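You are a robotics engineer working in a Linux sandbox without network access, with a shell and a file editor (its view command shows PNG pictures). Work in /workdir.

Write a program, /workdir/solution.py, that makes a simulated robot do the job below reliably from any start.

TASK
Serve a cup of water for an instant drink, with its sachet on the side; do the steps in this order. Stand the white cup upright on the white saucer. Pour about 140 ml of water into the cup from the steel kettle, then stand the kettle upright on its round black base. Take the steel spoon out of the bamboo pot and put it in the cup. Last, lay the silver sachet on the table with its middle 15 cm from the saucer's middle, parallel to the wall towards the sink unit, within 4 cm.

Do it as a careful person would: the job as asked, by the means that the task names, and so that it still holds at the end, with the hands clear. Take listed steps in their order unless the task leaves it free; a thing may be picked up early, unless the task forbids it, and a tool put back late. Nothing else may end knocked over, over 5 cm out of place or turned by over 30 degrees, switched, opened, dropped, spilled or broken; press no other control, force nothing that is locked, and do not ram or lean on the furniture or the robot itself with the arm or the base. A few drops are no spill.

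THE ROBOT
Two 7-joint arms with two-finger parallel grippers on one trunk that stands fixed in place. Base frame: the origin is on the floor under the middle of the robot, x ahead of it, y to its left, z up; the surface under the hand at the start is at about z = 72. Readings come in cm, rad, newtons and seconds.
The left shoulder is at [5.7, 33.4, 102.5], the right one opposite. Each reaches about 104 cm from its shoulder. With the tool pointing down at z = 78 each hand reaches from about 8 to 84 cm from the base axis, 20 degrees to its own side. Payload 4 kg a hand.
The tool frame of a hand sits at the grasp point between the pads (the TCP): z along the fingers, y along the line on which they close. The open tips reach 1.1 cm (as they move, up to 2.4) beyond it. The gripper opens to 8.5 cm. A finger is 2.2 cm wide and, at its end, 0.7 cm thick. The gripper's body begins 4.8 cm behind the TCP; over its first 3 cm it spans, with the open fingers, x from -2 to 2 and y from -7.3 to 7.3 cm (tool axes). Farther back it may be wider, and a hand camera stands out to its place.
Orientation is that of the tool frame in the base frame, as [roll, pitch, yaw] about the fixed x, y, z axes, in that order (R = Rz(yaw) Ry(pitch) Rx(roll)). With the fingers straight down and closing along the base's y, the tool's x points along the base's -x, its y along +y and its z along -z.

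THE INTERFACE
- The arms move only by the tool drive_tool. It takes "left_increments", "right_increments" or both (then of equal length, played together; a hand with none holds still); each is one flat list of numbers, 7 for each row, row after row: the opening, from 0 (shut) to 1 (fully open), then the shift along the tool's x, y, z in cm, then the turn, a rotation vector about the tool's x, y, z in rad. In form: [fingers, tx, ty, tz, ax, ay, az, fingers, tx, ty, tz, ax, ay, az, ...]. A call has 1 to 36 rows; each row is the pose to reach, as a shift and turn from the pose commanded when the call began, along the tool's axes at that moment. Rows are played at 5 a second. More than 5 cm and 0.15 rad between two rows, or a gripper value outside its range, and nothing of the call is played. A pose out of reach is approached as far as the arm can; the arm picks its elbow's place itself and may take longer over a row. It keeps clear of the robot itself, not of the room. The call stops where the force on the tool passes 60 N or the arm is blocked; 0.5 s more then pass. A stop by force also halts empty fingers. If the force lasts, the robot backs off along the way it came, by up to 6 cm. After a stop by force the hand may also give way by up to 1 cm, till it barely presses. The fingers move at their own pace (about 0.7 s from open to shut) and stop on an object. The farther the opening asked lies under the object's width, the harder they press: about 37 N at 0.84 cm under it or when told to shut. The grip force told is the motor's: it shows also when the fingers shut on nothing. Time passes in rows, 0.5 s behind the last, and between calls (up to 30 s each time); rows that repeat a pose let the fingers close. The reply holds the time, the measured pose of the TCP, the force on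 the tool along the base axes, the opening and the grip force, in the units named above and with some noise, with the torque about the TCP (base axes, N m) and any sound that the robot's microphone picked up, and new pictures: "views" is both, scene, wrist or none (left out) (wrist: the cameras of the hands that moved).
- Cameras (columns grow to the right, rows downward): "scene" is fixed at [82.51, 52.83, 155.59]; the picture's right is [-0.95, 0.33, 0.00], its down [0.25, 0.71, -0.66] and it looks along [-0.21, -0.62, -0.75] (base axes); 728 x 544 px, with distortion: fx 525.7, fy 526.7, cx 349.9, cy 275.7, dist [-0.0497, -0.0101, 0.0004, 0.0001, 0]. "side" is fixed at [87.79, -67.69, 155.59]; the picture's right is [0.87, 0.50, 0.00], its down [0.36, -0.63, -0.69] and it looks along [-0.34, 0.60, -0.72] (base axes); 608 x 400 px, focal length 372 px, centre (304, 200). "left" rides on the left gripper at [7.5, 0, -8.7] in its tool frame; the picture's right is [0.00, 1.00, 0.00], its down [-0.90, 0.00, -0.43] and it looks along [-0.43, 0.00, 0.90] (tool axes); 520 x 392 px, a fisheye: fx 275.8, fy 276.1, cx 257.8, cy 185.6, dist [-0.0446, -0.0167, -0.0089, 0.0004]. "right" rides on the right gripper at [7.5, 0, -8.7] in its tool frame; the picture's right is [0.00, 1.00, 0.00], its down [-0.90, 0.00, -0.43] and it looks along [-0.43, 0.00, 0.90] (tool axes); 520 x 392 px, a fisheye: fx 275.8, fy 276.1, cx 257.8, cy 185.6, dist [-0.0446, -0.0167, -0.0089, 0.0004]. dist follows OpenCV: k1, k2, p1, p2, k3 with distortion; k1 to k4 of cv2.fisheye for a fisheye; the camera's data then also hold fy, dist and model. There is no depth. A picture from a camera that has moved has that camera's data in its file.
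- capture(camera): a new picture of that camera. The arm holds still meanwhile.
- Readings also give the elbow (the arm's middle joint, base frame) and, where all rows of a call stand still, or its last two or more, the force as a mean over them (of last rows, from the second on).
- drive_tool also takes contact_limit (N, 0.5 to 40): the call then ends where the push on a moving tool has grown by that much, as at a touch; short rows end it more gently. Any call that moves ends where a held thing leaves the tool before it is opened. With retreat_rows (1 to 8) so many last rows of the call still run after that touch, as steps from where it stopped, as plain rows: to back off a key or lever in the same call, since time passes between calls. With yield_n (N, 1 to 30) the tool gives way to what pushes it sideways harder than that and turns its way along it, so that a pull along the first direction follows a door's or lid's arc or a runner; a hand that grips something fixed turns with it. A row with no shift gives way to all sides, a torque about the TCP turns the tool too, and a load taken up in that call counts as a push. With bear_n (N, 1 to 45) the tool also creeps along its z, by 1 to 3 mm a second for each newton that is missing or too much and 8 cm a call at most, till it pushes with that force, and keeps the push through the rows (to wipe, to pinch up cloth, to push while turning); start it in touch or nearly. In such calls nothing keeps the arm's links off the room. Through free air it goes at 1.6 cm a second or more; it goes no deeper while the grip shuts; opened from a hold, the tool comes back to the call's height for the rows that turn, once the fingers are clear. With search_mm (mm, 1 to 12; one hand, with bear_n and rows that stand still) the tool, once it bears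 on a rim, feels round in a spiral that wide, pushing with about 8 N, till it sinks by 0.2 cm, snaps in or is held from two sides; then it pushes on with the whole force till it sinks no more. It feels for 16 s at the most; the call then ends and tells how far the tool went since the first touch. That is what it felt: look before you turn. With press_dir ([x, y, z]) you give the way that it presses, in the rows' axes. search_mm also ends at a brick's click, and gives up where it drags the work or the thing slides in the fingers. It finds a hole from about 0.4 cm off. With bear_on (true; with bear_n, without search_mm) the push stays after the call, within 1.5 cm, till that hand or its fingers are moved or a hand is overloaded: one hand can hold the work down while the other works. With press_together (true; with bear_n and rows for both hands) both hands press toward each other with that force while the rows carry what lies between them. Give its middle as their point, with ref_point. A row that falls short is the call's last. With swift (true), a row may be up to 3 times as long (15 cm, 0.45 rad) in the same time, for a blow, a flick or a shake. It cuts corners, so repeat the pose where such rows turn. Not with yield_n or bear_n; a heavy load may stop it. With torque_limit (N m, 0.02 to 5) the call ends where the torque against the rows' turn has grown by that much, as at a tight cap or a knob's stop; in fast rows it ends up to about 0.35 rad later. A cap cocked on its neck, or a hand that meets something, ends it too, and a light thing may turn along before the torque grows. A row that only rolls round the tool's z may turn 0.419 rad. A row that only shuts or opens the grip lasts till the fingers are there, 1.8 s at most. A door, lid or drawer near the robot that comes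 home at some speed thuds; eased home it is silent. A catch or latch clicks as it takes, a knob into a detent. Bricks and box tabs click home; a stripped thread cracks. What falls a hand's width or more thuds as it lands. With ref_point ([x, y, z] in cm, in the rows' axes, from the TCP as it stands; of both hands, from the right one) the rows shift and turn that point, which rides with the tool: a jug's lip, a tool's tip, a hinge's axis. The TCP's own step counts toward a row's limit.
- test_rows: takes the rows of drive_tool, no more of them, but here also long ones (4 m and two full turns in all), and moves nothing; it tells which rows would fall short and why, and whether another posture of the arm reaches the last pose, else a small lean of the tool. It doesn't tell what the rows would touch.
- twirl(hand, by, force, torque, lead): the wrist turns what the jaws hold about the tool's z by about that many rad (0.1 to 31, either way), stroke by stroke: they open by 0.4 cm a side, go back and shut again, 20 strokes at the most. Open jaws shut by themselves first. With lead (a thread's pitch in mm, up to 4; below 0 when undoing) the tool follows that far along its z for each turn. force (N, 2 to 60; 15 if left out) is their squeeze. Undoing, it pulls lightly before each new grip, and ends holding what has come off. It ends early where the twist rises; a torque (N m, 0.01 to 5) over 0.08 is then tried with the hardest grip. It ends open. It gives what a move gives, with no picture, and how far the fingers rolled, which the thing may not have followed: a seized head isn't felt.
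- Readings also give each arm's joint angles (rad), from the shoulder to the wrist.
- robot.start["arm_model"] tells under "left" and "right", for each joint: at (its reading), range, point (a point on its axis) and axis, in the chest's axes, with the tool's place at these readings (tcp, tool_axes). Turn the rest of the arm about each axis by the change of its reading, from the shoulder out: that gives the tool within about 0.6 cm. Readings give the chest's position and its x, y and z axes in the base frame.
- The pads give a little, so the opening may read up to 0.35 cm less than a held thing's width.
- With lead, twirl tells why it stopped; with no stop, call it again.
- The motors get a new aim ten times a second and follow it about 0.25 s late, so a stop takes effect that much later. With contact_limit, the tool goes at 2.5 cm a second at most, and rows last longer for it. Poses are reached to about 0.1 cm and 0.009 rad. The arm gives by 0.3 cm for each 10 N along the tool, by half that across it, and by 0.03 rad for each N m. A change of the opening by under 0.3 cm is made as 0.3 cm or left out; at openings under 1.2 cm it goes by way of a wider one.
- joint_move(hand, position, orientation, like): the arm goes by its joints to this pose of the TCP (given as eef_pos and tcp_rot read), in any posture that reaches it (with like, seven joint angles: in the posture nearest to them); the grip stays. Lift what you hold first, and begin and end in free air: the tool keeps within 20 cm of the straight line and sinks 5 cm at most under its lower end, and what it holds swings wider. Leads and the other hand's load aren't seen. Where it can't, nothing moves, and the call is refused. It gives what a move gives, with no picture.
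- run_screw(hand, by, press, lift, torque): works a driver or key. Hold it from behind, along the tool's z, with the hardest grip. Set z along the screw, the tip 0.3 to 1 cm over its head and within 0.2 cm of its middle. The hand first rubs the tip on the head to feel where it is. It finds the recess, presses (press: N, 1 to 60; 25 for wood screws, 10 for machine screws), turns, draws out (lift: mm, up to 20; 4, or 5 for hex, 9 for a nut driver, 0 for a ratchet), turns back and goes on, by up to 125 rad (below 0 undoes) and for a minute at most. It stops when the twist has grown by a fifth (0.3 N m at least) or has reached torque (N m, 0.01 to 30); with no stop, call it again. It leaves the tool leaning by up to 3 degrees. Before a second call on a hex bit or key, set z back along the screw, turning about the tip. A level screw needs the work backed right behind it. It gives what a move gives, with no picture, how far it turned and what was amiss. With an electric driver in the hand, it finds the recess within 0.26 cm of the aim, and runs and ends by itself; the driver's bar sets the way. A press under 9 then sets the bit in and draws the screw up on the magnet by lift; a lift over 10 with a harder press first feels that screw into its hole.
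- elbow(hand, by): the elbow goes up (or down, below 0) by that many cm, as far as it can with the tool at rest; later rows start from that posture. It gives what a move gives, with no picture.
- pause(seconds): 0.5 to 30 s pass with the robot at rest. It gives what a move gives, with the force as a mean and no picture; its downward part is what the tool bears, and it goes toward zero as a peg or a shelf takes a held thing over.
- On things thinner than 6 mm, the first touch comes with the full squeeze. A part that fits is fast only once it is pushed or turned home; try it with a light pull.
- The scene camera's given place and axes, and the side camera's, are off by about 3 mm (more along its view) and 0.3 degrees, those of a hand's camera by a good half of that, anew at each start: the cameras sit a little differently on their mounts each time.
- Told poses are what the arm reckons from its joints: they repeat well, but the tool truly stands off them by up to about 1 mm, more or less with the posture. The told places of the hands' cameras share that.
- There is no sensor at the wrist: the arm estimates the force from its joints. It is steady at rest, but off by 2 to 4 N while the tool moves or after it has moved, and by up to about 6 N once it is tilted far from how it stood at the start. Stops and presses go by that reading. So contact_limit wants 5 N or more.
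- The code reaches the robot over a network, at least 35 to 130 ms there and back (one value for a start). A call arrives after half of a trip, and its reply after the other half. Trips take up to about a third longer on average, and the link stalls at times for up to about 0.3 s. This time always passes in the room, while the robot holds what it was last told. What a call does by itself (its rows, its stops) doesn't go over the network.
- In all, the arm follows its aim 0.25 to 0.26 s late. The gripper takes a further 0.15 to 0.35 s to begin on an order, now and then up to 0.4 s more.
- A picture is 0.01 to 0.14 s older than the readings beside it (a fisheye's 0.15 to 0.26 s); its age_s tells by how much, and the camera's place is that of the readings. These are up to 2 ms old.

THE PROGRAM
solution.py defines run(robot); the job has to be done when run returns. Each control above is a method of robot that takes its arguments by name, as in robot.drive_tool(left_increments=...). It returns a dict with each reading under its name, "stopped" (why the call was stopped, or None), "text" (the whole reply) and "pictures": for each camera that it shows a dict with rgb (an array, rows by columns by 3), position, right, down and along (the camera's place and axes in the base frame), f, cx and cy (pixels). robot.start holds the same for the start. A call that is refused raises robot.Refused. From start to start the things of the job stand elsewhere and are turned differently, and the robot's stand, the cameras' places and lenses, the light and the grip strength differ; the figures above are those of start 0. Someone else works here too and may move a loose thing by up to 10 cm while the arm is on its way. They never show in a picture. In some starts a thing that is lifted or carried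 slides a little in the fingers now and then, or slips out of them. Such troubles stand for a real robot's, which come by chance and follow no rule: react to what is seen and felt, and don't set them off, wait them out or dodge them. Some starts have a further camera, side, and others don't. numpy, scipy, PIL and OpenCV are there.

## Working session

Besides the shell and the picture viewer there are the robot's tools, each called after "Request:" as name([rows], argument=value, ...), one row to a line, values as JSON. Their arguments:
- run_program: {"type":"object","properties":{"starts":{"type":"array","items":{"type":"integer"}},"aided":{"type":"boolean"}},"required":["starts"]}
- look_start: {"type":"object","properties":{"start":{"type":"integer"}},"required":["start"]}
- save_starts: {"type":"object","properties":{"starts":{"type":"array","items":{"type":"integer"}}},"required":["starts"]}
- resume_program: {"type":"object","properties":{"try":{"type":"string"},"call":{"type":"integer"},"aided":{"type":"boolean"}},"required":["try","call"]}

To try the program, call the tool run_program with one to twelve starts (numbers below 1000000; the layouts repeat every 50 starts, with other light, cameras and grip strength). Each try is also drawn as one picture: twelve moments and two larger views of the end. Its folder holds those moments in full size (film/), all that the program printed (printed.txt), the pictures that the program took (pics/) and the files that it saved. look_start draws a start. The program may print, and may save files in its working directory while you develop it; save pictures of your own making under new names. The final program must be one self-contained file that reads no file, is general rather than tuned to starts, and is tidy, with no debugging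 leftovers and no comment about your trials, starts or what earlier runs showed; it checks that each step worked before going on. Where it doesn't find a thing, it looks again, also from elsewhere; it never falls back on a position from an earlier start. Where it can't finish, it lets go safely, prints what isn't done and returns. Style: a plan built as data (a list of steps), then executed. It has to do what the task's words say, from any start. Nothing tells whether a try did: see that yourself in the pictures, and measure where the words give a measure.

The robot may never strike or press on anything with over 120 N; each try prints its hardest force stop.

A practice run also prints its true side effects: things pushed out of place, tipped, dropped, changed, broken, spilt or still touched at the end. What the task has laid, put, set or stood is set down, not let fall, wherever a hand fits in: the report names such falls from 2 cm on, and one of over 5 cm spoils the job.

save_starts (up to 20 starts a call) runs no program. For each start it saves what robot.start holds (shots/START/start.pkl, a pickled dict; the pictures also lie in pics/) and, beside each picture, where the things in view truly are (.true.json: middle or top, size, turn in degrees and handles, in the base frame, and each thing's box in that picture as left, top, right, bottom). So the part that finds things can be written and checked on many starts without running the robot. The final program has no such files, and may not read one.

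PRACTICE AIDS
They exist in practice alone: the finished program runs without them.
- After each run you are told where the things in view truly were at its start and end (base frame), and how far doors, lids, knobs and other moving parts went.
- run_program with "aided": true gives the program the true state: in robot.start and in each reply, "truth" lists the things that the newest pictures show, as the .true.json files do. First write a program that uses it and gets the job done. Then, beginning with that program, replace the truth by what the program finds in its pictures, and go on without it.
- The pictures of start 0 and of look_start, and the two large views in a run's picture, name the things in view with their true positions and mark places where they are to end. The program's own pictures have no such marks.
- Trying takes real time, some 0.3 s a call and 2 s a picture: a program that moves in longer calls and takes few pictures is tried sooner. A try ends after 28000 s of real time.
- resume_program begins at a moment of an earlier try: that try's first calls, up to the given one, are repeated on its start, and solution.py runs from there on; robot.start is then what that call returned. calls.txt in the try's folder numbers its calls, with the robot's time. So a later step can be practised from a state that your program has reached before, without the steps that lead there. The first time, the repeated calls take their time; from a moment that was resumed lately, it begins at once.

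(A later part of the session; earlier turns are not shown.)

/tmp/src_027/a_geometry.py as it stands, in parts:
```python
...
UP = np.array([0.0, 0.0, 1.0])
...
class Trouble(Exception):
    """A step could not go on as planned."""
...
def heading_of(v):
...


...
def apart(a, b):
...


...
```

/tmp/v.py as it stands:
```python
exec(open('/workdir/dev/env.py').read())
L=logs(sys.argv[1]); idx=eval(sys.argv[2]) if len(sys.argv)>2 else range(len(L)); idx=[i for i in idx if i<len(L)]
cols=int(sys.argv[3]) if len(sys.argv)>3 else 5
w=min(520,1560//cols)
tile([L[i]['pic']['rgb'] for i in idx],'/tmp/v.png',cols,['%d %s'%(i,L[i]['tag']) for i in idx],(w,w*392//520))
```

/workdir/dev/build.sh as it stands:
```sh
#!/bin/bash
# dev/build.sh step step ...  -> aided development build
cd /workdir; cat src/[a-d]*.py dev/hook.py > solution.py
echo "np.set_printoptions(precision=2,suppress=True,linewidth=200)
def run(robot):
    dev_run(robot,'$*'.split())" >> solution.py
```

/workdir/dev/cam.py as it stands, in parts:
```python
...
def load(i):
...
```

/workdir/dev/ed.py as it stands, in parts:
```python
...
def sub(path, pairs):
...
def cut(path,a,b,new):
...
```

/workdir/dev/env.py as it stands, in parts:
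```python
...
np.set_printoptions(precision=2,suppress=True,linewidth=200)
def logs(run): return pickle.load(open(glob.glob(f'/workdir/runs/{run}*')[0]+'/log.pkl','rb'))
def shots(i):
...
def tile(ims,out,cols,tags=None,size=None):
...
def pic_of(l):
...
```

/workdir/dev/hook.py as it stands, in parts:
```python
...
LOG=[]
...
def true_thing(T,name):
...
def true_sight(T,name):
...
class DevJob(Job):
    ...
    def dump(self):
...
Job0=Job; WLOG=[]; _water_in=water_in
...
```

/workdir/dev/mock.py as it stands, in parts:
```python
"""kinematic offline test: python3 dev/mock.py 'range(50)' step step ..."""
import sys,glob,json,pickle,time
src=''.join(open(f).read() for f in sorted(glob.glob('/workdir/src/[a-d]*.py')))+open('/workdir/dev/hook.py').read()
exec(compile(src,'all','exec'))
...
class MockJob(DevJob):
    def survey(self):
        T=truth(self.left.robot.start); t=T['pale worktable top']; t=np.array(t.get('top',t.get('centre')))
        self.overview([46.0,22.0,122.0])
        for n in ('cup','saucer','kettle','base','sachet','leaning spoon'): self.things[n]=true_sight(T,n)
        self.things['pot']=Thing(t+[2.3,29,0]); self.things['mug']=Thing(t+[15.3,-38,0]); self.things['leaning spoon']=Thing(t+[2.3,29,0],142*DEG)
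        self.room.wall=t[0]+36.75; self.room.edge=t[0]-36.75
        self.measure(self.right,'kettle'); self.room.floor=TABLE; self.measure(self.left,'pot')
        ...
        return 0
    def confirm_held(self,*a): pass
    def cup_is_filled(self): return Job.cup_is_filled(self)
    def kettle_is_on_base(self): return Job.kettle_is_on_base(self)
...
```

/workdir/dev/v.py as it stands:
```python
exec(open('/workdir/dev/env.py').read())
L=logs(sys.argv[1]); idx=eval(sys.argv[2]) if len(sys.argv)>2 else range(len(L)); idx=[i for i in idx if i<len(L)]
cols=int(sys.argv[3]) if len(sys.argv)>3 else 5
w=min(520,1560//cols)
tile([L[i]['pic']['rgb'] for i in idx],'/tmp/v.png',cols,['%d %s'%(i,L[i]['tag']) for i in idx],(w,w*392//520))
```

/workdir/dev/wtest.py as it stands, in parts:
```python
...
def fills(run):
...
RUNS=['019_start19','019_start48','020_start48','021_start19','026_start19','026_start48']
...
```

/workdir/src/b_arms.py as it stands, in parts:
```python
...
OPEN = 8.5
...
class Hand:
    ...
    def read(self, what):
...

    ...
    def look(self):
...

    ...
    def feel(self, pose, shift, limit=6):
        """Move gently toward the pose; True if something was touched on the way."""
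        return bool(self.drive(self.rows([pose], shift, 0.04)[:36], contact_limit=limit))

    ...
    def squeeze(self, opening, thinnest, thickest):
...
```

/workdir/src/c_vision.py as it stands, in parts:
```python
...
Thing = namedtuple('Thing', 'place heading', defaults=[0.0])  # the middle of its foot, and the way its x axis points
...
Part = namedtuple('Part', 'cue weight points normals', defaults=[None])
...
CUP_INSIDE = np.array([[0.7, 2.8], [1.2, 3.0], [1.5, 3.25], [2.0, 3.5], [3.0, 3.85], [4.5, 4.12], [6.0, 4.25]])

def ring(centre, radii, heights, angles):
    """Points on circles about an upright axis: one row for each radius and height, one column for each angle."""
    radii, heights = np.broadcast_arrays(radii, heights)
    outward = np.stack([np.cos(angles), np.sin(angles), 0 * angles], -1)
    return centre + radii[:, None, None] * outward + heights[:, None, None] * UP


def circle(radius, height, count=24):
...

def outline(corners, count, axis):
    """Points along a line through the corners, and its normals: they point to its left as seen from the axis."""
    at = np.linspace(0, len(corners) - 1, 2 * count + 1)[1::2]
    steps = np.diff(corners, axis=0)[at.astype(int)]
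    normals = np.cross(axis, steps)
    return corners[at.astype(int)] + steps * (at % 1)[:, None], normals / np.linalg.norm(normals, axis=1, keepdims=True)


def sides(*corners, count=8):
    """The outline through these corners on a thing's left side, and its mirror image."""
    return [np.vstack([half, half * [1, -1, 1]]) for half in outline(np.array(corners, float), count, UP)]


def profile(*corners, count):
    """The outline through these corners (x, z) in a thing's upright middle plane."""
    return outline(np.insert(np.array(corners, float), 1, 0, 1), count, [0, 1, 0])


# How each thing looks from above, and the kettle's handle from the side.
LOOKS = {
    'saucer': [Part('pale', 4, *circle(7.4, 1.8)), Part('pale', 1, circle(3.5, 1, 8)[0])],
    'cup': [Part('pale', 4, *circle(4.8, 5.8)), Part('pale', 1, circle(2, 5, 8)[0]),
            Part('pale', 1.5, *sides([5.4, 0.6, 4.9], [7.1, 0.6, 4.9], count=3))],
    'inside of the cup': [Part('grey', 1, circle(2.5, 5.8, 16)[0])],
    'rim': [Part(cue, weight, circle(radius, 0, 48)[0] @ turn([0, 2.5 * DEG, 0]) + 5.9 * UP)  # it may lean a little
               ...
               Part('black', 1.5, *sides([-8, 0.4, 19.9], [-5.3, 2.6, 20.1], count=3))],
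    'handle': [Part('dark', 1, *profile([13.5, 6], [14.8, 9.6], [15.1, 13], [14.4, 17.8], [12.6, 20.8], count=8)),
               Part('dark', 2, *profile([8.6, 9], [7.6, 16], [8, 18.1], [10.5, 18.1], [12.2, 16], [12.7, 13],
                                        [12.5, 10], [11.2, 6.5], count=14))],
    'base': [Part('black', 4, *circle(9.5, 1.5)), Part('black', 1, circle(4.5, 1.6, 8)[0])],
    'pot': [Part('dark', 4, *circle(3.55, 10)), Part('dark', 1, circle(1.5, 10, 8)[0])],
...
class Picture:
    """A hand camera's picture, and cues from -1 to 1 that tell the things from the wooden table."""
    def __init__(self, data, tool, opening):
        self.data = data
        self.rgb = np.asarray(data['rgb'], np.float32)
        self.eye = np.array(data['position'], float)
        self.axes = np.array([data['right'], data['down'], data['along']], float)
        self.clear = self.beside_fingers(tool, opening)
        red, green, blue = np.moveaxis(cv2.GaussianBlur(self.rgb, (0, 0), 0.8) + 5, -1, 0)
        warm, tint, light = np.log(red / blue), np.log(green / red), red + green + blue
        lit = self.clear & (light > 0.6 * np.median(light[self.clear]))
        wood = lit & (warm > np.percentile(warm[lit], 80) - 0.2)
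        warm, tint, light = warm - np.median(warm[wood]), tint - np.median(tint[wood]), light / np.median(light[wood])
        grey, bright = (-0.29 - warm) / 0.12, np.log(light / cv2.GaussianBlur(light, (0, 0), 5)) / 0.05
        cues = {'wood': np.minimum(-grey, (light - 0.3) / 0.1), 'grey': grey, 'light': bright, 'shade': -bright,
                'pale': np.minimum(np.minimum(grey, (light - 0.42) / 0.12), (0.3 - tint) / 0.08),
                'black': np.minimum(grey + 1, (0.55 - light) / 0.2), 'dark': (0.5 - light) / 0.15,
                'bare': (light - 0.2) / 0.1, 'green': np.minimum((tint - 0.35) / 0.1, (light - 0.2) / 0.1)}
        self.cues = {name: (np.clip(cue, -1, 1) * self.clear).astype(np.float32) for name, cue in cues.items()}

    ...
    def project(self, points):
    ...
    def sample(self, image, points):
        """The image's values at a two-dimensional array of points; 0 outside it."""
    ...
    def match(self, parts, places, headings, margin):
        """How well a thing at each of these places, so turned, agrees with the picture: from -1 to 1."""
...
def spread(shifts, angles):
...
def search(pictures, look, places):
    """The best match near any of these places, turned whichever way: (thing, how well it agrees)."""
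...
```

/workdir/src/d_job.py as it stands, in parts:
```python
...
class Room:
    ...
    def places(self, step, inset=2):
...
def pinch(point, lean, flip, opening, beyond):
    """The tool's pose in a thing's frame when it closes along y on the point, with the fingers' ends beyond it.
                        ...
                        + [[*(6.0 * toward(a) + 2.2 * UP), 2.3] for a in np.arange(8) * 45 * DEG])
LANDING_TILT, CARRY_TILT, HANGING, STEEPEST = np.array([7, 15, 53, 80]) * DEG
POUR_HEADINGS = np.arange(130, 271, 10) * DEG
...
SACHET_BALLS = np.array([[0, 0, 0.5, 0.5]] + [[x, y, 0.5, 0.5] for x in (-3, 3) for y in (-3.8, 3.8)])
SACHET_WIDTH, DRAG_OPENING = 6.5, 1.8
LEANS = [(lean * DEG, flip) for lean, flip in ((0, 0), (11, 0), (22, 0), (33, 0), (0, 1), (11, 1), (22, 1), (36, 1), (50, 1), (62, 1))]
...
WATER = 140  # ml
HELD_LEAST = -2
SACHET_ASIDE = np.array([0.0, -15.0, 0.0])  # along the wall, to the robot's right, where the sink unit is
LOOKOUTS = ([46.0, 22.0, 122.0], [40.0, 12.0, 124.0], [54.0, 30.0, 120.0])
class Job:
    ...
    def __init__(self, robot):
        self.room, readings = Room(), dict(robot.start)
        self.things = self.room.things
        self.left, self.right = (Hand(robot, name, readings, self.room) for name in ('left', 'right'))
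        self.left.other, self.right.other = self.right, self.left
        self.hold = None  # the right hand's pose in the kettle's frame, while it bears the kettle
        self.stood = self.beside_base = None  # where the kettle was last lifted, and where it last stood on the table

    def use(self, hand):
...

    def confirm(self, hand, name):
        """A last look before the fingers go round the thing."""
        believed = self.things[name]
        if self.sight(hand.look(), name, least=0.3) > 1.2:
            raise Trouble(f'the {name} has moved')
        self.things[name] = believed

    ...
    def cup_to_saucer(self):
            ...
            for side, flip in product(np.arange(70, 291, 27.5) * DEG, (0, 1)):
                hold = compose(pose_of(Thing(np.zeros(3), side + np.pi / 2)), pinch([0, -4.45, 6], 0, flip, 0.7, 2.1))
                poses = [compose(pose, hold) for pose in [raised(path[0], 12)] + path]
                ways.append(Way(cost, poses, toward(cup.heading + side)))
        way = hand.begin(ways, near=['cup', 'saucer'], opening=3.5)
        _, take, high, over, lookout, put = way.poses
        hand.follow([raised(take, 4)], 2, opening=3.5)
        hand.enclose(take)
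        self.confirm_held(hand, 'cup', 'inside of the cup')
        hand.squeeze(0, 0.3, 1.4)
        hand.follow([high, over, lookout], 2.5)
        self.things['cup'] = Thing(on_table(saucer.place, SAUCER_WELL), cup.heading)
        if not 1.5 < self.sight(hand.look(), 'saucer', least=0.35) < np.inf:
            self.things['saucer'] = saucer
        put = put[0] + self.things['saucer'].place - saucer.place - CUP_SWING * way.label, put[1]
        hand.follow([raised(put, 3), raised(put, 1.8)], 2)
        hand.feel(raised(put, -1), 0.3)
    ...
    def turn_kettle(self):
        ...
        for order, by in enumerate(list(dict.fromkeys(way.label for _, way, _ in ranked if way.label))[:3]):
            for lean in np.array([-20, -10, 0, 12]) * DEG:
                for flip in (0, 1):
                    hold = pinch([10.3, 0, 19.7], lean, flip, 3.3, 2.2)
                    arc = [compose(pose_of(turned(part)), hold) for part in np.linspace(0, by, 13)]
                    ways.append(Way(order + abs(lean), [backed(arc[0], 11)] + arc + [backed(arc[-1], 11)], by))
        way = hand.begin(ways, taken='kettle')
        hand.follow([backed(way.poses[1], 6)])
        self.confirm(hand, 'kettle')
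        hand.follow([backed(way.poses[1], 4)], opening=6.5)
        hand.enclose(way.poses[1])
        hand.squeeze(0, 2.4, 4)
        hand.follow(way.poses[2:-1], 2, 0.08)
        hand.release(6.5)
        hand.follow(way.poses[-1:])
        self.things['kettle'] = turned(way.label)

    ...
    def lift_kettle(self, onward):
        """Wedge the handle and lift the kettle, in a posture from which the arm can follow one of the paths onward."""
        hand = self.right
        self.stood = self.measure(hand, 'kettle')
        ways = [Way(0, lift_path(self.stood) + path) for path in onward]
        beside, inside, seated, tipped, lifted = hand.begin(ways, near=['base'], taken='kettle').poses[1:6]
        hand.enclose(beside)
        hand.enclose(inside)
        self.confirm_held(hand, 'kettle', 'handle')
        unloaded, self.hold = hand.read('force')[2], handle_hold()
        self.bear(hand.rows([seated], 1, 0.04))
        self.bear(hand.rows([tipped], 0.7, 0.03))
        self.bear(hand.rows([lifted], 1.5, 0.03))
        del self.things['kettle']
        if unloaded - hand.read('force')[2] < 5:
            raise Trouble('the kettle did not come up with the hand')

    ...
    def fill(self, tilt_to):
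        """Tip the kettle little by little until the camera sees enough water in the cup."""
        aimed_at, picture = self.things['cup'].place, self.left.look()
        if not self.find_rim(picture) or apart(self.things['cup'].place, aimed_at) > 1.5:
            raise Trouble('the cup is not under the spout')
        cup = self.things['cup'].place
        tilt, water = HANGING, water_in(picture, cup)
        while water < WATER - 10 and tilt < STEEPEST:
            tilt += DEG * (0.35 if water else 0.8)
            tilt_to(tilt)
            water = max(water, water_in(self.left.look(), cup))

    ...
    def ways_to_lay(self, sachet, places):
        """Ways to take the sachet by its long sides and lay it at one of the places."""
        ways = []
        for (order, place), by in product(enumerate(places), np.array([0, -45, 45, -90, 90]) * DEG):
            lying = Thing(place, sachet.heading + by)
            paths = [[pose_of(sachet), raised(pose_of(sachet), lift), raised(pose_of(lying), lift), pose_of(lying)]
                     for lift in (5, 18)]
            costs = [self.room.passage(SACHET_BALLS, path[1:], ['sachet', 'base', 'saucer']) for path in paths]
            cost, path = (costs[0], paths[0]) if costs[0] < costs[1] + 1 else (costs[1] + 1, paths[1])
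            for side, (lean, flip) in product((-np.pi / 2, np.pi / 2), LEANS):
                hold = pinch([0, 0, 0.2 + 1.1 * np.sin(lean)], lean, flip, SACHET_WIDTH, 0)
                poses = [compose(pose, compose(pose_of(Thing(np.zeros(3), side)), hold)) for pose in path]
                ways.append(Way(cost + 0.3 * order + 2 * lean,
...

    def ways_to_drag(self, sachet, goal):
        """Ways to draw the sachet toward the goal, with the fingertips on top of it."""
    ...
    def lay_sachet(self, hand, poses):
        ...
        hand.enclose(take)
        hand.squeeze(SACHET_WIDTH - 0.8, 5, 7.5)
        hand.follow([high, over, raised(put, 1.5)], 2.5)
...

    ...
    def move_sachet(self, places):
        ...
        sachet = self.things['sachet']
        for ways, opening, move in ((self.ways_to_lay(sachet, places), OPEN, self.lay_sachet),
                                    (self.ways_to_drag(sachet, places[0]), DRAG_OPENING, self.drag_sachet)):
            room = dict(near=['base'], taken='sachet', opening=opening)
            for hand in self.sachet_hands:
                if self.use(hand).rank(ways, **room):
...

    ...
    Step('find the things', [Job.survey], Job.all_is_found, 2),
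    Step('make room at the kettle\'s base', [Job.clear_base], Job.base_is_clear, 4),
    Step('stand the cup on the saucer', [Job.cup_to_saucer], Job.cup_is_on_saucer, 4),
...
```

```bash
cd /workdir && export OMP_NUM_THREADS=1 && cat > /tmp/e.py <<'EOF'
exec(open('/workdir/dev/ed.py').read())
B,C,D,H,M='src/b_arms.py','src/c_vision.py','src/d_job.py','dev/hook.py','dev/mock.py'
sub(B,[("""        \"\"\"Move gently toward the pose; True if something was touched on the way.\"\"\"
""","""        \"\"\"Move gently toward the pose, reckoned from where the tool truly is. True if something was touched.\"\"\"
        self.aim = self.pose
""")])
cut(C,"    'handle': [","    'base': [","""    'switch': [Part('red', 1, np.array([[11.25, 0, 22.2]]))],
    'handle': [Part('dark', 3, HANDLE), Part('bare', 2, HANDLE + [2.6, 0, 0.7])],
""")
cut(C,"def outline(","# How each thing",'''def sides(*corners, count=8):
    """Points and normals along a line through the corners on a thing's left side, and along its mirror image."""
    corners = np.array(corners, float)
    at = np.linspace(0, len(corners) - 1, 2 * count + 1)[1::2]
    steps = np.diff(corners, axis=0)[at.astype(int)]
    points, normals = corners[at.astype(int)] + steps * (at % 1)[:, None], np.cross(UP, steps)
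    normals /= np.linalg.norm(normals, axis=1, keepdims=True)
    return np.vstack([points, points * [1, -1, 1]]), np.vstack([normals, normals * [1, -1, 1]])


''')
sub(C,[("\n\ndef ring(","# Points along the middle of the kettle's handle.\nHANDLE = np.array([[13.4, 0, 8.6], [13.8, 0, 10.4], [13.9, 0, 12.2], [13.8, 0, 14], [13.5, 0, 16], [12.6, 0, 17.9]])\n\n\ndef ring("),
("""'green': np.minimum((tint - 0.35) / 0.1, (light - 0.2) / 0.1)}""","""'green': np.minimum((tint - 0.35) / 0.1, (light - 0.2) / 0.1),
                'red': np.minimum((-0.4 - tint) / 0.1, (light - 0.15) / 0.1)}""")])
cut(D,"    def confirm(self","    def survey(",'''    def confirm(self, hand, name, look=None, least=0.5):
        """A last look before the grip, unless it cast doubt on this very place and the thing was found there again."""
        place, heading = self.things[name]
        if any(apart(place, doubted) < 0.8 for doubted in self.doubted[look or name]):
            return
        shifts, angles = spread(np.linspace(-0.6, 0.6, 5), [heading])
        if hand.look().match(LOOKS[look or name], place + shifts, angles, 0.6).max() < least:
            self.doubted[look or name].append(place)
            raise Trouble(f'the {name} seems to have moved')

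''')
sub(D,[("\nHELD_LEAST = -2",""),
("where it last stood on the table","where it last stood on the table\n        self.doubted = {look: [] for look in LOOKS}"),
("self.confirm_held(hand, 'cup', 'inside of the cup')","self.confirm(hand, 'cup', 'inside of the cup', least=0.12)"),
("self.confirm_held(hand, 'kettle', 'handle')","self.confirm(hand, 'kettle', 'handle')"),
("self.confirm(hand, 'kettle')","self.confirm(hand, 'kettle', 'switch')"),
("np.array([7, 15, 53, 80])","np.array([7, 15, 53, 86])"),
("water < WATER - 10","water < WATER - 15"),
("hand.squeeze(SACHET_WIDTH - 0.8, 5, 7.5)","hand.squeeze(SACHET_CORE - 0.2, 4.5, 7.5)"),
("SACHET_WIDTH, DRAG_OPENING = 6.5, 1.8","SACHET_WIDTH, SACHET_CORE, DRAG_OPENING = 6.5, 5.4, 1.8  # its soft seams give way as far as the core"),
("pinch([0, 0, 0.2 + 1.1 * np.sin(lean)]","pinch([0, 0, 0.15 + 1.1 * np.sin(lean)]"),
("""        for ways, opening, move in ((self.ways_to_lay(sachet, places), OPEN, self.lay_sachet),
                                    (self.ways_to_drag(sachet, places[0]), DRAG_OPENING, self.drag_sachet)):
            room = dict(near=['base'], taken='sachet', opening=opening)
""","""        for ways, move, room in (
                (self.ways_to_lay(sachet, places), self.lay_sachet, dict(taken='sachet')),
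                (self.ways_to_drag(sachet, places[0]), self.drag_sachet,
                 dict(taken='sachet', near=['base'], opening=DRAG_OPENING))):
"""),
("Job.base_is_clear, 4)","Job.base_is_clear, 6)"),
])
cut(H,"    def confirm_held","    def cup_is_filled",'''    def confirm(self,hand,name,look=None,least=0.5):
        m=Picture.match; got=[]
        def spy(*a): got.append(m(*a)); return got[-1]
        Picture.match=spy
        try: Job0.confirm(self,hand,name,look,least)
        finally:
            Picture.match=m
            if got:
                LOG[-1]['tag']='held '+name; LOG[-1]['things']={k:tuple(v) for k,v in self.things.items()}; t=true_sight(LOG[-1]['truth'],name)
                e=apart(t.place,self.things[name].place) if t else -1
                if got[0].max()<1.4*least or e>0.6: print('  held#%d %s %.2f err %.1f'%(len(LOG)-1,look or name,got[0].max(),e))
''')
sub(M,[("def confirm_held(self,*a)","def confirm(self,*a,**k)")])
EOF
python3 /tmp/e.py && cat > /tmp/c1.py <<'EOF'
exec(open('/workdir/dev/env.py').read())
def sc(p,look,k,d=0):
    shifts,angles=spread(np.linspace(-0.6,0.6,5),[k.heading])
    return np.array([p.match(LOOKS[look],k.place+s+shifts,angles,0.6).max() for s in circle(d,0,16 if d else 1)[0]])
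for run in ('028_start7','028_start40','028_start22','028_start25'):
    L=logs(run); o=[]
    for i,l in enumerate(L):
        st=l['state']; h=l['cam']; look=None
        if l['tag']=='held kettle': look,n='handle','kettle'
        if l['tag']=='held cup': look,n='inside of the cup','cup'
        if l['tag'] in('kettle','sachet','spoon') and L[i-1]['tag']==l['tag'] and 'things' in l:
            n=l['tag']; k=Thing(*L[i-1]['things'][n])
            if np.linalg.norm(l['pic']['position']-k.place-(21 if n=='kettle' else 1)*UP)<22.5: look={'kettle':'switch'}.get(n,n); l=dict(l,things=L[i-1]['things'])
        if look:
            p=pic_of(l); k=Thing(*l['things'][n]); o.append('%d %s %.2f (%d/%d)'%(i,look[:6],sc(p,look,k)[0],*[(sc(p,look,k,d)>(0.12 if n=='cup' else 0.5)).sum() for d in (3,6)]))
    print(run,'; '.join(o))
EOF
python3 /tmp/c1.py; N=40 dev/mockall.sh $(cat dev/steps)
```

```text
028_start7 8 sachet 0.91 (0/0); 11 sachet 0.90 (0/0); 14 sachet 0.91 (0/0); 17 sachet 0.92 (0/0); 21 inside 0.44 (13/1); 26 switch 1.00 (0/0); 31 switch 1.00 (0/0); 36 switch 1.00 (0/0); 41 switch 1.00 (0/0)
028_start40 8 sachet 0.90 (0/0); 17 sachet 0.96 (0/0); 21 sachet 0.96 (0/0); 25 inside 0.44 (14/3); 31 switch 1.00 (0/0); 33 handle 0.98 (6/3); 72 handle 0.99 (7/2); 79 spoon 0.80 (1/0); 92 spoon 0.84 (1/0); 105 spoon 0.84 (1/0); 108 sachet 0.96 (0/0)
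028_start22 8 sachet 0.89 (1/0); 12 inside 0.44 (15/3); 17 switch 1.00 (0/0); 19 handle 1.00 (6/2); 56 handle 1.00 (7/2); 63 spoon 0.78 (1/0); 66 sachet 0.82 (0/0)
028_start25 11 inside 0.44 (15/6); 16 switch 1.00 (0/0); 18 handle 1.00 (7/2); 57 handle 1.00 (6/3); 64 spoon 0.83 (1/0); 67 sachet 0.90 (0/0); 70 sachet 0.97 (0/0); 73 sachet 0.95 (0/0)
bad []
bad []
mean sim 357.06 max 416
```

```bash
cd /workdir && sed -i "s/'inside of the cup', least=0.12/'inside of the cup', least=0.3/" src/d_job.py && sed -i 's/^CRUSH=.*/CRUSH=(5.2,0)/' dev/hook.py && dev/build.sh 0 1 2 3 4 5 6 crush withdraw
```

```text
(no output)
```

Request:
run_program(starts=[7,75,39,20], aided=true)

```text
start 7: the program ran to its end; ended at 649 s after 446 calls; force stops 0; side effects: spoon is still touched; picture: runs/029_start7/film.png
truly, at the start (base frame, cm): cup middle [34.4, 21.7, 75.0], turned 70.0 degrees; saucer middle [31.3, 0.6, 72.9], turned -90.0 degrees; electric kettle middle [40.5, -26.8, 82.9], turned 44.0 degrees; kettle base top [77.0, -28.7, 73.6], turned -156.0 degrees; spoon middle [58.7, 16.1, 79.9], turned 142.0 degrees; drink sachet middle [89.0, -9.5, 72.5], turned -140.0 degrees; pale worktable top top [57.7, -14.0, 72.0], turned -90.0 degrees; kettle switch middle [45.6, -21.8, 93.7], turned to 0.0 degrees (shut 0.0, open 14.0); kettle lid middle [38.0, -29.3, 92.6], turned to -0.0 degrees (shut 0.0, open 78.0); bamboo pot middle [60.0, 15.0, 77.0], turned -90.0 degrees
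truly, at the end (base frame, cm): cup middle [31.7, 1.5, 75.5], turned 69.0 degrees; saucer middle [31.3, 0.6, 72.9], turned -90.0 degrees; electric kettle middle [74.0, -27.8, 84.5], turned 159.0 degrees; kettle base top [77.0, -28.7, 73.6], turned -156.0 degrees; spoon middle [15.7, -1.4, 73.6], turned 23.0 degrees; drink sachet middle [50.9, -4.7, 72.5], turned 129.0 degrees; pale worktable top top [57.7, -14.0, 72.0], turned -90.0 degrees; tear strip middle [47.7, -7.3, 72.5], turned 129.0 degrees; bamboo pot middle [60.0, 15.0, 77.0], turned -90.0 degrees; kettle switch middle [67.3, -25.3, 95.3], turned to 0.0 degrees (shut 0.0, open 14.0); kettle lid middle [77.2, -29.1, 94.2], turned to -0.0 degrees (shut 0.0, open 78.0); mug middle [73.0, -52.0, 76.7], turned -150.0 degrees; kitchen scale middle [62.0, -75.0, 72.9], turned -90.0 degrees; kitchen scale tare button middle [53.4, -80.5, 73.9], slid to -0.0 (shut 0.0, open 0.2)
truly, parts that move: kettle switch turns from 0 (shut) to 14 (open) degrees: 0 at the start, 0 to 0 on the way, 0 at the end; kettle lid turns from 0 (shut) to 78 (open) degrees: -0 at the start, -0 to -0 on the way, -0 at the end; kitchen scale tare button slides from 0 (shut) to 2 (open) mm: -0 at the start, -0 to -0 on the way, -0 at the end
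  pinch r0 t-0.6 y0 sp [-0.2  0.3 -0.2] g2.6/43
  water from 77.8 deg: 116 133
  filled True ['141']
  on base 0.26
  see#65 stirring spoon off inf sc 0.37 err -1.0 0
  see#66 stirring spoon off inf sc 0.42 err -1.0 0
  see#68 leaning spoon off inf sc 0.02 err 46.6 50
  see#69 leaning spoon off inf sc 0.18 err 49.2 31
Trouble while trying to put the spoon in the cup: the left arm finds no clear way.
  see#76 stirring spoon off inf sc 0.30 err -1.0 0
  see#77 stirring spoon off inf sc 0.24 err -1.0 0
  see#79 leaning spoon off inf sc 0.10 err 48.7 28
  see#80 leaning spoon off inf sc 0.20 err 48.5 44
Trouble while trying to put the spoon in the cup: the left arm finds no clear way.
  see#87 stirring spoon off inf sc 0.25 err -1.0 0
  see#88 stirring spoon off inf sc 0.39 err -1.0 0
  see#90 leaning spoon off inf sc 0.10 err 49.0 26
  see#91 leaning spoon off inf sc 0.21 err 49.5 46
Trouble while trying to put the spoon in the cup: the left arm finds no clear way.
  see#98 stirring spoon off inf sc 0.24 err -1.0 0
  see#99 stirring spoon off inf sc 0.31 err -1.0 0
  see#101 leaning spoon off inf sc 0.18 err 49.6 3
  see#102 leaning spoon off inf sc 0.21 err 49.8 46
Trouble while trying to put the spoon in the cup: the left arm finds no clear way.
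  see#109 stirring spoon off inf sc 0.28 err -1.0 0
  see#110 stirring spoon off inf sc 0.34 err -1.0 0
  see#112 leaning spoon off inf sc 0.09 err 49.1 27
  see#113 leaning spoon off inf sc 0.20 err 49.4 44
Trouble while trying to put the spoon in the cup: the left arm finds no clear way.
  see#120 stirring spoon off inf sc 0.31 err -1.0 0
  see#121 stirring spoon off inf sc 0.34 err -1.0 0
TROUBLE in 5 step failed

start 75: the program ran to its end; ended at 486 s after 311 calls; force stops 0; side effects: none; picture: runs/029_start75/film.png
truly, at the start (base frame, cm): cup middle [42.5, 37.9, 75.0], turned -165.0 degrees; saucer middle [44.9, 9.5, 72.9], turned -90.0 degrees; electric kettle middle [56.9, -24.5, 82.9], turned -14.0 degrees; kettle base top [91.5, -12.2, 73.6], turned 121.0 degrees; spoon middle [73.7, 26.1, 79.9], turned 141.0 degrees; drink sachet middle [84.5, 27.1, 72.5], turned 18.0 degrees; pale worktable top top [72.7, -4.0, 72.0], turned -90.0 degrees; kettle lid middle [53.5, -23.6, 92.6], turned to -0.0 degrees (shut 0.0, open 78.0); kettle switch middle [63.8, -26.2, 93.7], turned to 0.0 degrees (shut 0.0, open 14.0); bamboo pot middle [75.0, 25.0, 77.0], turned -90.0 degrees
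truly, at the end (base frame, cm): cup middle [43.7, 9.1, 75.5], turned -164.0 degrees; saucer middle [44.9, 9.5, 72.9], turned -90.0 degrees; electric kettle middle [88.5, -11.0, 84.8], turned 160.0 degrees; kettle base top [91.6, -12.3, 73.6], turned 123.0 degrees; spoon middle [48.7, 11.6, 78.1], turned -151.0 degrees; drink sachet middle [45.3, -5.9, 72.5], turned 17.0 degrees; pale worktable top top [72.7, -4.0, 72.0], turned -90.0 degrees; kitchen scale tare button middle [68.4, -70.5, 73.9], slid to -0.0 (shut 0.0, open 0.2)
truly, parts that move: kettle lid turns from 0 (shut) to 78 (open) degrees: -0 at the start, -0 to -0 on the way, -0 at the end; kettle switch turns from 0 (shut) to 14 (open) degrees: 0 at the start, 0 to 0 on the way, 0 at the end; kitchen scale tare button slides from 0 (shut) to 2 (open) mm: -0 at the start, -0 to -0 on the way, -0 at the end
  see#13 saucer off 0.0 sc 0.61 err 0.3 0
  pinch r-1 t-0.6 y1 sp [-0.   0.3 -0.3] g2.6/23
  water from 75.4 deg: 46 62 82 99 113 126
  filled True ['131']
  on base 0.57
5.2:5.60/11.8 0.0:5.41/20.5

start 39: the program ran to its end; ended at 410 s after 274 calls; force stops 0; side effects: none; picture: runs/029_start39/film.png
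truly, at the start (base frame, cm): cup middle [39.2, 22.5, 75.0], turned -148.0 degrees; saucer middle [43.8, -3.5, 72.9], turned -90.0 degrees; electric kettle middle [43.2, -30.3, 82.9], turned 92.0 degrees; kettle base top [78.8, -36.9, 73.6], turned 8.0 degrees; spoon middle [58.7, 16.1, 79.9], turned 142.0 degrees; drink sachet middle [58.6, -17.8, 72.5], turned -33.0 degrees; pale worktable top top [57.7, -14.0, 72.0], turned -90.0 degrees; kettle switch middle [43.0, -23.2, 93.7], turned to 0.0 degrees (shut 0.0, open 14.0); kettle lid middle [43.3, -33.9, 92.6], turned to -0.0 degrees (shut 0.0, open 78.0); tear strip middle [60.8, -14.4, 72.5], turned -33.0 degrees; bamboo pot middle [60.0, 15.0, 77.0], turned -90.0 degrees; kettle base middle [78.8, -36.9, 73.2], turned 8.0 degrees
truly, at the end (base frame, cm): cup middle [42.8, -4.6, 75.5], turned -149.0 degrees; saucer middle [43.8, -3.5, 72.9], turned -90.0 degrees; electric kettle middle [76.0, -35.5, 84.5], turned 149.0 degrees; kettle base top [78.9, -37.0, 73.6], turned 8.0 degrees; spoon middle [47.1, -0.6, 78.3], turned -136.0 degrees; drink sachet middle [44.2, -19.5, 72.5], turned 12.0 degrees; pale worktable top top [57.7, -14.0, 72.0], turned -90.0 degrees; kettle switch middle [69.9, -31.9, 95.3], turned to 0.0 degrees (shut 0.0, open 14.0); kettle lid middle [79.0, -37.3, 94.2], turned to -0.0 degrees (shut 0.0, open 78.0); mug middle [73.0, -52.0, 76.7], turned -150.0 degrees; kitchen scale middle [62.0, -75.0, 72.9], turned -90.0 degrees
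truly, parts that move: kettle switch turns from 0 (shut) to 14 (open) degrees: 0 at the start, 0 to 0 on the way, 0 at the end; kettle lid turns from 0 (shut) to 78 (open) degrees: -0 at the start, -0 to -0 on the way, -0 at the end; kitchen scale tare button slides from 0 (shut) to 2 (open) mm: -0 at the start, -0 to -0 on the way, -0 at the end
  pinch r-0 t-0.7 y0 sp [ 0.1  0.1 -0.2] g2.6/39
  water from 71.4 deg: 21 42 52 60 80 89 104 111 123 131
  filled True ['139']
  on base 0.43
5.2:5.52/11.1 0.0:5.12/37.4

start 20: the program ran to its end; ended at 290 s after 189 calls; force stops 0; side effects: kettle is still touched; picture: runs/029_start20/film.png
truly, at the start (base frame, cm): cup middle [50.7, 42.4, 75.0], turned -83.0 degrees; saucer middle [47.0, 13.8, 72.9], turned -90.0 degrees; electric kettle middle [68.5, -16.6, 82.9], turned -93.0 degrees; kettle base top [98.8, -31.9, 73.6], turned 28.0 degrees; spoon middle [78.7, 21.1, 79.9], turned 142.0 degrees; drink sachet middle [98.5, -1.1, 72.5], turned -130.0 degrees; pale worktable top top [77.7, -9.0, 72.0], turned -90.0 degrees; kettle lid middle [68.7, -13.1, 92.6], turned to -0.0 degrees (shut 0.0, open 78.0); kettle switch middle [68.2, -23.7, 93.7], turned to 0.0 degrees (shut 0.0, open 14.0); bamboo pot middle [80.0, 20.0, 77.0], turned -90.0 degrees
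truly, at the end (base frame, cm): cup middle [47.2, 12.3, 75.5], turned -83.0 degrees; saucer middle [47.0, 13.8, 72.9], turned -90.0 degrees; electric kettle middle [93.2, -28.0, 87.2], turned 145.0 degrees; kettle base top [98.5, -31.6, 73.6], turned 27.0 degrees; spoon middle [78.7, 21.1, 79.9], turned 142.0 degrees; drink sachet middle [98.5, -1.1, 72.5], turned -130.0 degrees; pale worktable top top [77.7, -9.0, 72.0], turned -90.0 degrees; kettle switch middle [89.5, -25.2, 99.4], turned to 0.0 degrees (shut 0.0, open 14.0); kettle lid middle [97.8, -31.0, 96.0], turned to -0.0 degrees (shut 0.0, open 78.0); kettle base middle [98.5, -31.6, 73.2], turned 27.0 degrees; kettle base cord middle [107.1, -27.4, 75.2]; mug middle [93.0, -47.0, 76.7], turned -150.0 degrees; tear strip middle [101.7, -3.7, 72.5], turned -130.0 degrees; kettle plug middle [114.2, -37.0, 86.0], turned -90.0 degrees; sugar pourer middle [107.0, -51.0, 78.7], turned -70.0 degrees; bamboo pot middle [80.0, 20.0, 77.0], turned -90.0 degrees
truly, parts that move: kettle lid turns from 0 (shut) to 78 (open) degrees: -0 at the start, -0 to -0 on the way, -0 at the end; kettle switch turns from 0 (shut) to 14 (open) degrees: 0 at the start, 0 to 0 on the way, 0 at the end
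  see#13 saucer off 0.1 sc 0.58 err 0.2 0
  pinch r0 t-0.2 y0 sp [ 0.1  0.1 -0.3] g2.6/22
  water from 69.0 deg: 21 40 52 62 64 78 89 94 104 111 128
  filled True ['131']
Trouble while trying to stand the kettle on its base: right hand: fell short.
TROUBLE in 4 right hand: stopped in row 3 (right hand): the arm was blocked (hand on something outside); the commanded pose is now the measured one
```

```bash
cd /workdir && export OMP_NUM_THREADS=1; cat > dev/wview.py <<'EOF'
exec(open('/workdir/dev/wtest.py').read().split("if __name__")[0])
def crop(l,c,r=64):
    p=pic_of(l); u,v=p.project(c+4*UP).astype(int); return np.pad(l['pic']['rgb'],((r,r),(r,r),(0,0)))[v:v+2*r,u:u+2*r]
if __name__=='__main__':
    ims=[];tags=[]
    for run in sys.argv[1:]:
        F=fills(run); c=F[0]['things']['cup'][0]; W=[_water_in(pic_of(l),c) for l in F]; print(run,np.round(W).astype(int))
        n=len(F)
        for i in [0,n-10,n-8,n-6,n-4,n-3,n-2,n-1]: i=max(i,0); ims.append(crop(F[i],c)*1.4); tags.append('%d: %.0f'%(i,W[i]))
    tile(ims,'/tmp/v.png',8 if len(ims)>8 else 4,tags,(195,195) if len(ims)>8 else (300,300))
EOF
python3 dev/wview.py 029_start7; grep -nE " 5 l drive" runs/029_start7/trace.txt | sed -E 's/ M\[[^]]*\]//' | cut -c1-170 | sed -n 8,40p
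```

```text
029_start7 [  0   0   0   0   0   0   0   0   0   0   0   0   0   0   0   0   0   0   0   0   0   0   0   0   0   0   0   0  46  62  82  99 113 126]
220:353.4 5 l drive p[55.27, 18.8, 85.43] F[-2.1, 2.7, 0.0] g6.52/0 
221:354.6 5 l drive p[55.26, 18.81, 85.44] F[-2.2, 3.0, 0.2] g3.80/45 
222:356.2 5 l drive p[53.32, 20.31, 97.05] F[-1.3, 0.6, -0.2] g3.80/45 
223:361.9 5 l drive p[41.54, 39.83, 76.4] F[-0.1, 0.5, 0.8] g3.80/45 
224:364.3 5 l drive p[41.66, 39.88, 74.21] F[-0.8, -0.6, 6.1] g3.80/45 
225:365.9 5 l drive p[41.66, 39.88, 74.22] F[-0.2, -0.2, 0.0] g5.47/0 
226:367.4 5 l drive p[41.62, 39.86, 83.97] F[-0.8, 1.9, -0.7] g5.47/0 
227:370.7 5 l drive p[33.4, 4.39, 87.51] F[0.2, -0.4, -0.7] g8.51/0 
228:371.4 5 l drive p[33.41, 4.42, 87.49] F[0.0, -0.3, -0.8] g8.51/0 
231:374.3 5 l drive p[44.21, 39.04, 87.06] F[-2.0, -0.3, -0.2] g8.51/0 
232:375.1 5 l drive p[44.22, 39.04, 87.05] F[-2.0, -0.5, -0.3] g8.51/0 
234:376.9 5 l drive p[48.67, 33.27, 86.41] F[-3.1, -0.3, -1.2] g8.51/0 
235:377.7 5 l drive p[48.68, 33.3, 86.43] F[-3.3, 0.1, 0.0] g8.51/0 
236:378.7 5 l drive p[48.65, 33.29, 81.36] F[-2.8, -1.8, 2.5] g8.51/0 
238:380.2 5 l drive p[48.62, 33.32, 76.35] F[-2.8, -0.8, 0.7] g2.56/0 
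239:381.2 5 l drive p[48.67, 33.33, 75.23] F[-0.8, -1.3, 2.1] g2.56/0 
240:383.5 5 l drive p[48.67, 33.31, 74.67] F[-1.7, -0.8, 1.6] g2.56/0  | stopped in row 9 (left hand): the force on the tool changed by as much as was asked; the commande
241:384.8 5 l drive p[48.88, 33.4, 75.43] F[-3.2, 0.3, 16.1] g0.61/43 
242:389.8 5 l drive p[25.96, 0.37, 86.21] F[-1.3, -2.7, 0.3] g0.36/40 
243:392.4 5 l drive p[25.81, 0.57, 82.35] F[-2.6, -2.4, 0.7] g0.36/40 
244:393.7 5 l drive p[25.81, 0.58, 82.36] F[-2.8, -2.5, 0.9] g2.49/0 
245:395.4 5 l drive p[27.47, 0.42, 91.82] F[-3.8, -2.6, -0.6] g2.49/0 
246:397.3 5 l drive p[35.22, 2.4, 98.03] F[-3.0, -1.0, 0.5] g8.51/0 
247:398.1 5 l drive p[35.23, 2.4, 98.04] F[-3.1, -1.1, 0.5] g8.51/0 
249:400.0 5 l drive p[30.98, 0.08, 98.79] F[-1.0, 1.4, -0.4] g8.51/0 
250:400.8 5 l drive p[31.0, 0.07, 98.81] F[-1.0, 1.4, -0.4] g8.51/0 
252:404.3 5 l drive p[60.2, 19.54, 95.77] F[-2.8, -1.5, 0.6] g8.51/0 
253:405.1 5 l drive p[60.16, 19.52, 95.78] F[-2.5, -0.5, 0.6] g8.51/0 
255:406.2 5 l drive p[60.09, 19.48, 101.61] F[-0.9, -0.6, 1.1] g8.51/0 
256:407.0 5 l drive p[60.11, 19.5, 101.57] F[-1.1, -0.8, 0.9] g8.51/0 
258:408.3 5 l drive p[60.11, 23.87, 99.22] F[-1.5, -0.8, -1.2] g8.51/0 
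259:409.1 5 l drive p[60.12, 23.9, 99.21] F[-0.8, -1.0, -0.8] g8.51/0 
261:412.2 5 l drive p[35.35, 2.78, 87.44] F[0.3, -2.9, 0.9] g8.51/0 
```

View /tmp/v.png

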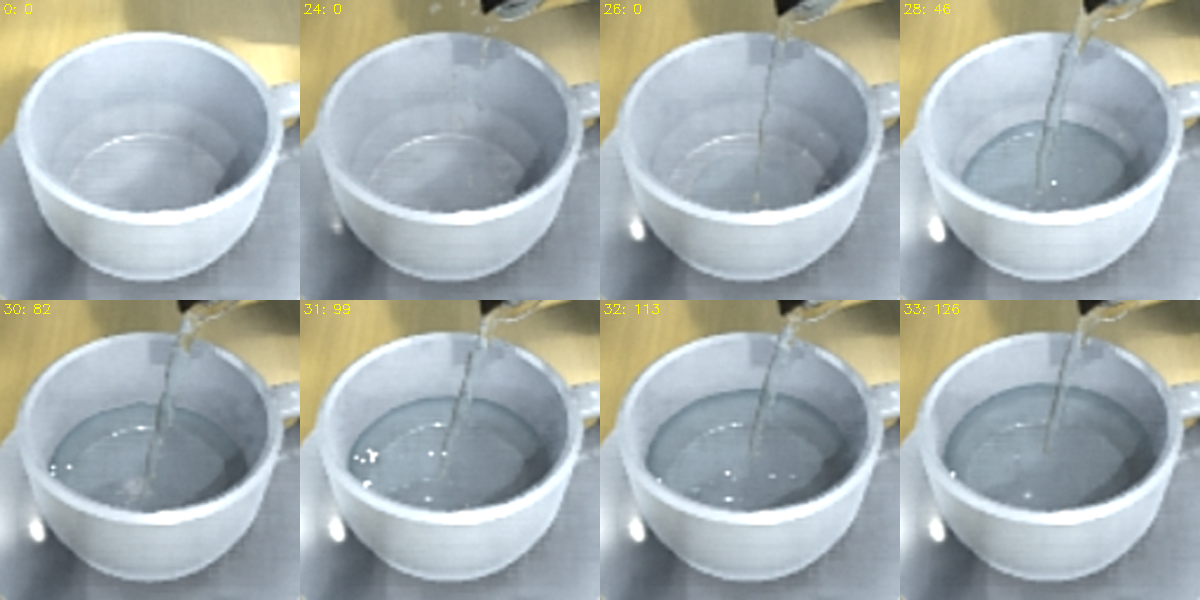

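```bash
cd /workdir && export OMP_NUM_THREADS=1 && sed -i "s#glob.glob(f'/workdir/runs/{run}\*')\[0\]#sorted(glob.glob(f'/workdir/runs/{run}*'),key=len)[0]#" dev/env.py && python3 dev/wview.py 029_start7 && cp /tmp/v.png /tmp/v1.png && python3 dev/v.py 029_start7 '[62,63,64,65,66,75]' 3
```

```text
029_start7 [  0   0   0   0   0   0   0   0   0   0   0   0   0   0   0   0   0   0   0   0   0   0   0   0   0   0   0   0   0   0   0 116 133]
```

View /tmp/v1.png

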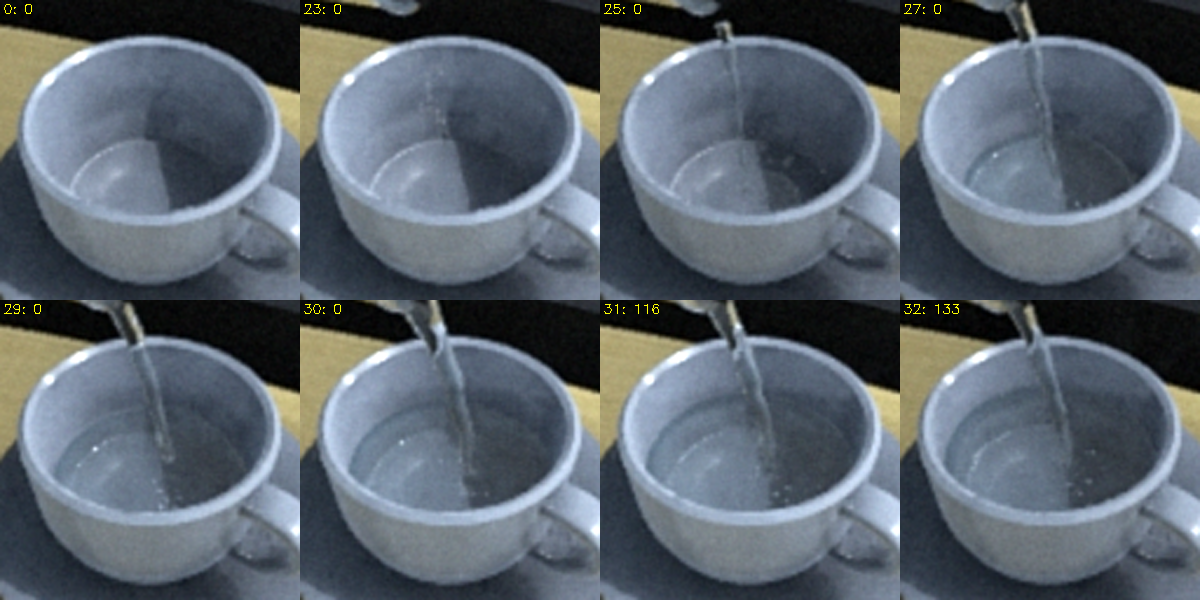

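View /tmp/v.png

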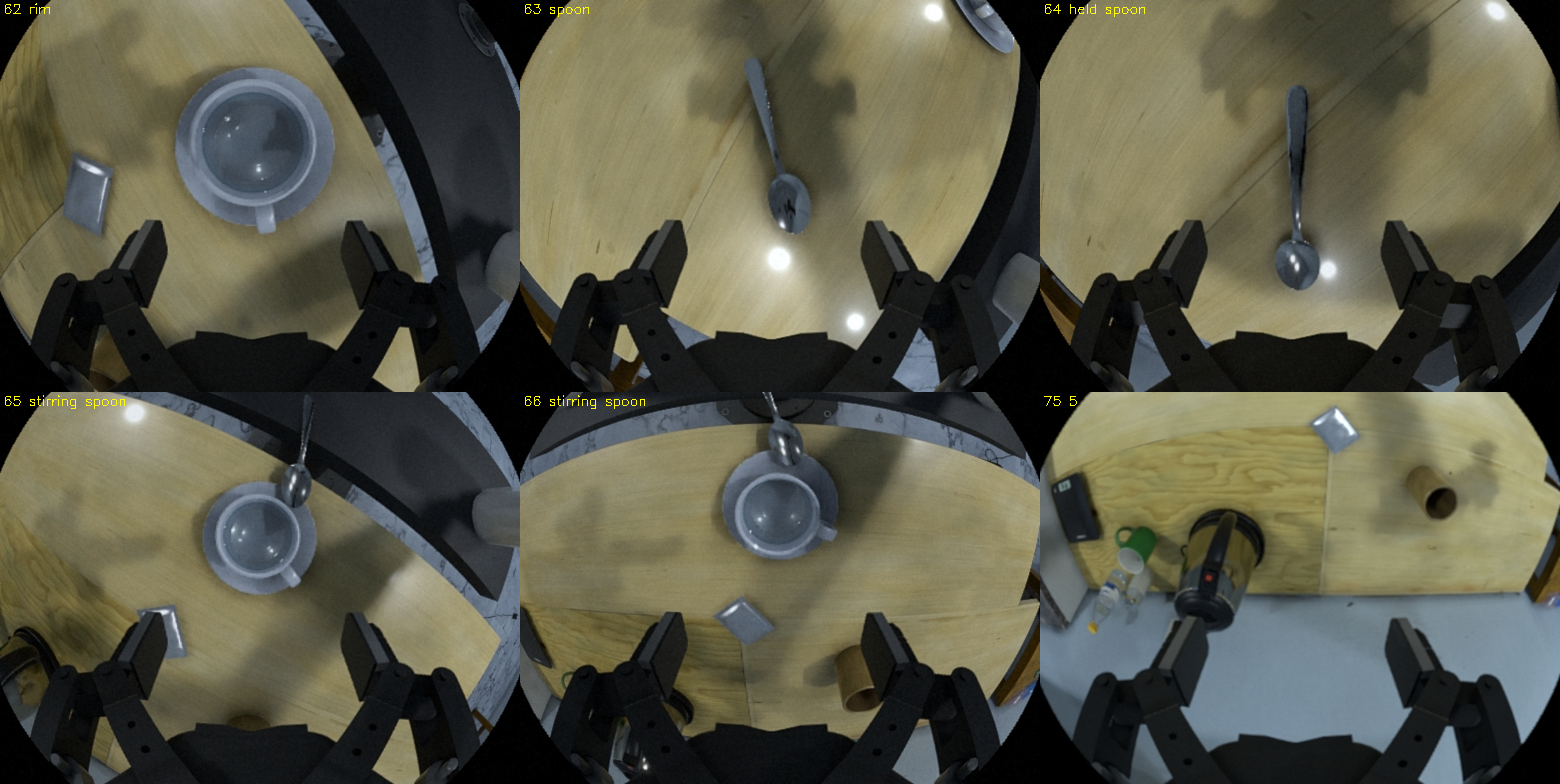

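```bash
cd /workdir && export OMP_NUM_THREADS=1 && cat > dev/wdata.py <<'EOF'
"""cache of unrolled cup walls for all pours -> /tmp/walls.pkl"""
exec(open('/workdir/dev/wtest.py').read().split("if __name__")[0])
import os
D=pickle.load(open('/workdir/dev/walls.pkl','rb')) if os.path.exists('/workdir/dev/walls.pkl') else {}
heights=np.arange(0.7,5.75,0.05); radii=np.interp(heights,*CUP_INSIDE.T)
for run in RUNS+[d.split('/')[-1] for d in sorted(glob.glob('/workdir/runs/0*')) if d.split('/')[-1]>'028' and os.path.exists(d+'/log.pkl')]:
    if run in D: continue
    F=fills(run)
    if not F: continue
    t=true_thing(F[0]['truth'],'cup'); p=pic_of(F[0]); r,s=search([p],'rim',t.place+spread(np.arange(-2,2.1,0.25),[0])[0])
    wall=ring(r.place,radii,heights,heading_of(r.place-p.eye)+np.linspace(-1.5,1.5,90))
    D[run]=np.array([p.sample(np.asarray(l['pic']['rgb'],np.float32),wall) for l in F])
pickle.dump(D,open('/workdir/dev/walls.pkl','wb')); print({k:len(v) for k,v in D.items()})
EOF
python3 dev/wdata.py; cat > /tmp/w5.py <<'EOF'
exec(open('/workdir/dev/env.py').read())
D=pickle.load(open('/workdir/dev/walls.pkl','rb')); ims=[];tags=[]
for run in ('029_start7','028_start40','029_start20','029_start39'):
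    W=D[run]; L=np.log(W+5)
    for i in (-4,-1):
        ims.append(W[i][::-1]*1.5); tags.append(run[4:]+' %d'%i)
        for w,g in (([1,-.5,-.5],1500),([0,1,-1],1500),([1/3]*3,400)):
            d=cv2.GaussianBlur(((L[i]-L[0])@w).astype(np.float32),(0,0),2); ims.append((127+g*(d-np.median(d[-12:])))[::-1]); tags.append(str(w)[:10])
tile(ims,'/tmp/v.png',8,tags,(190,190))
EOF
python3 /tmp/w5.py
```

```text
{'019_start19': 17, '019_start48': 17, '020_start48': 26, '021_start19': 24, '026_start19': 28, '026_start48': 27, '028_start22': 32, '028_start25': 34, '028_start40': 34, '029_start20': 31, '029_start39': 33, '029_start7': 33, '029_start75': 34}
```

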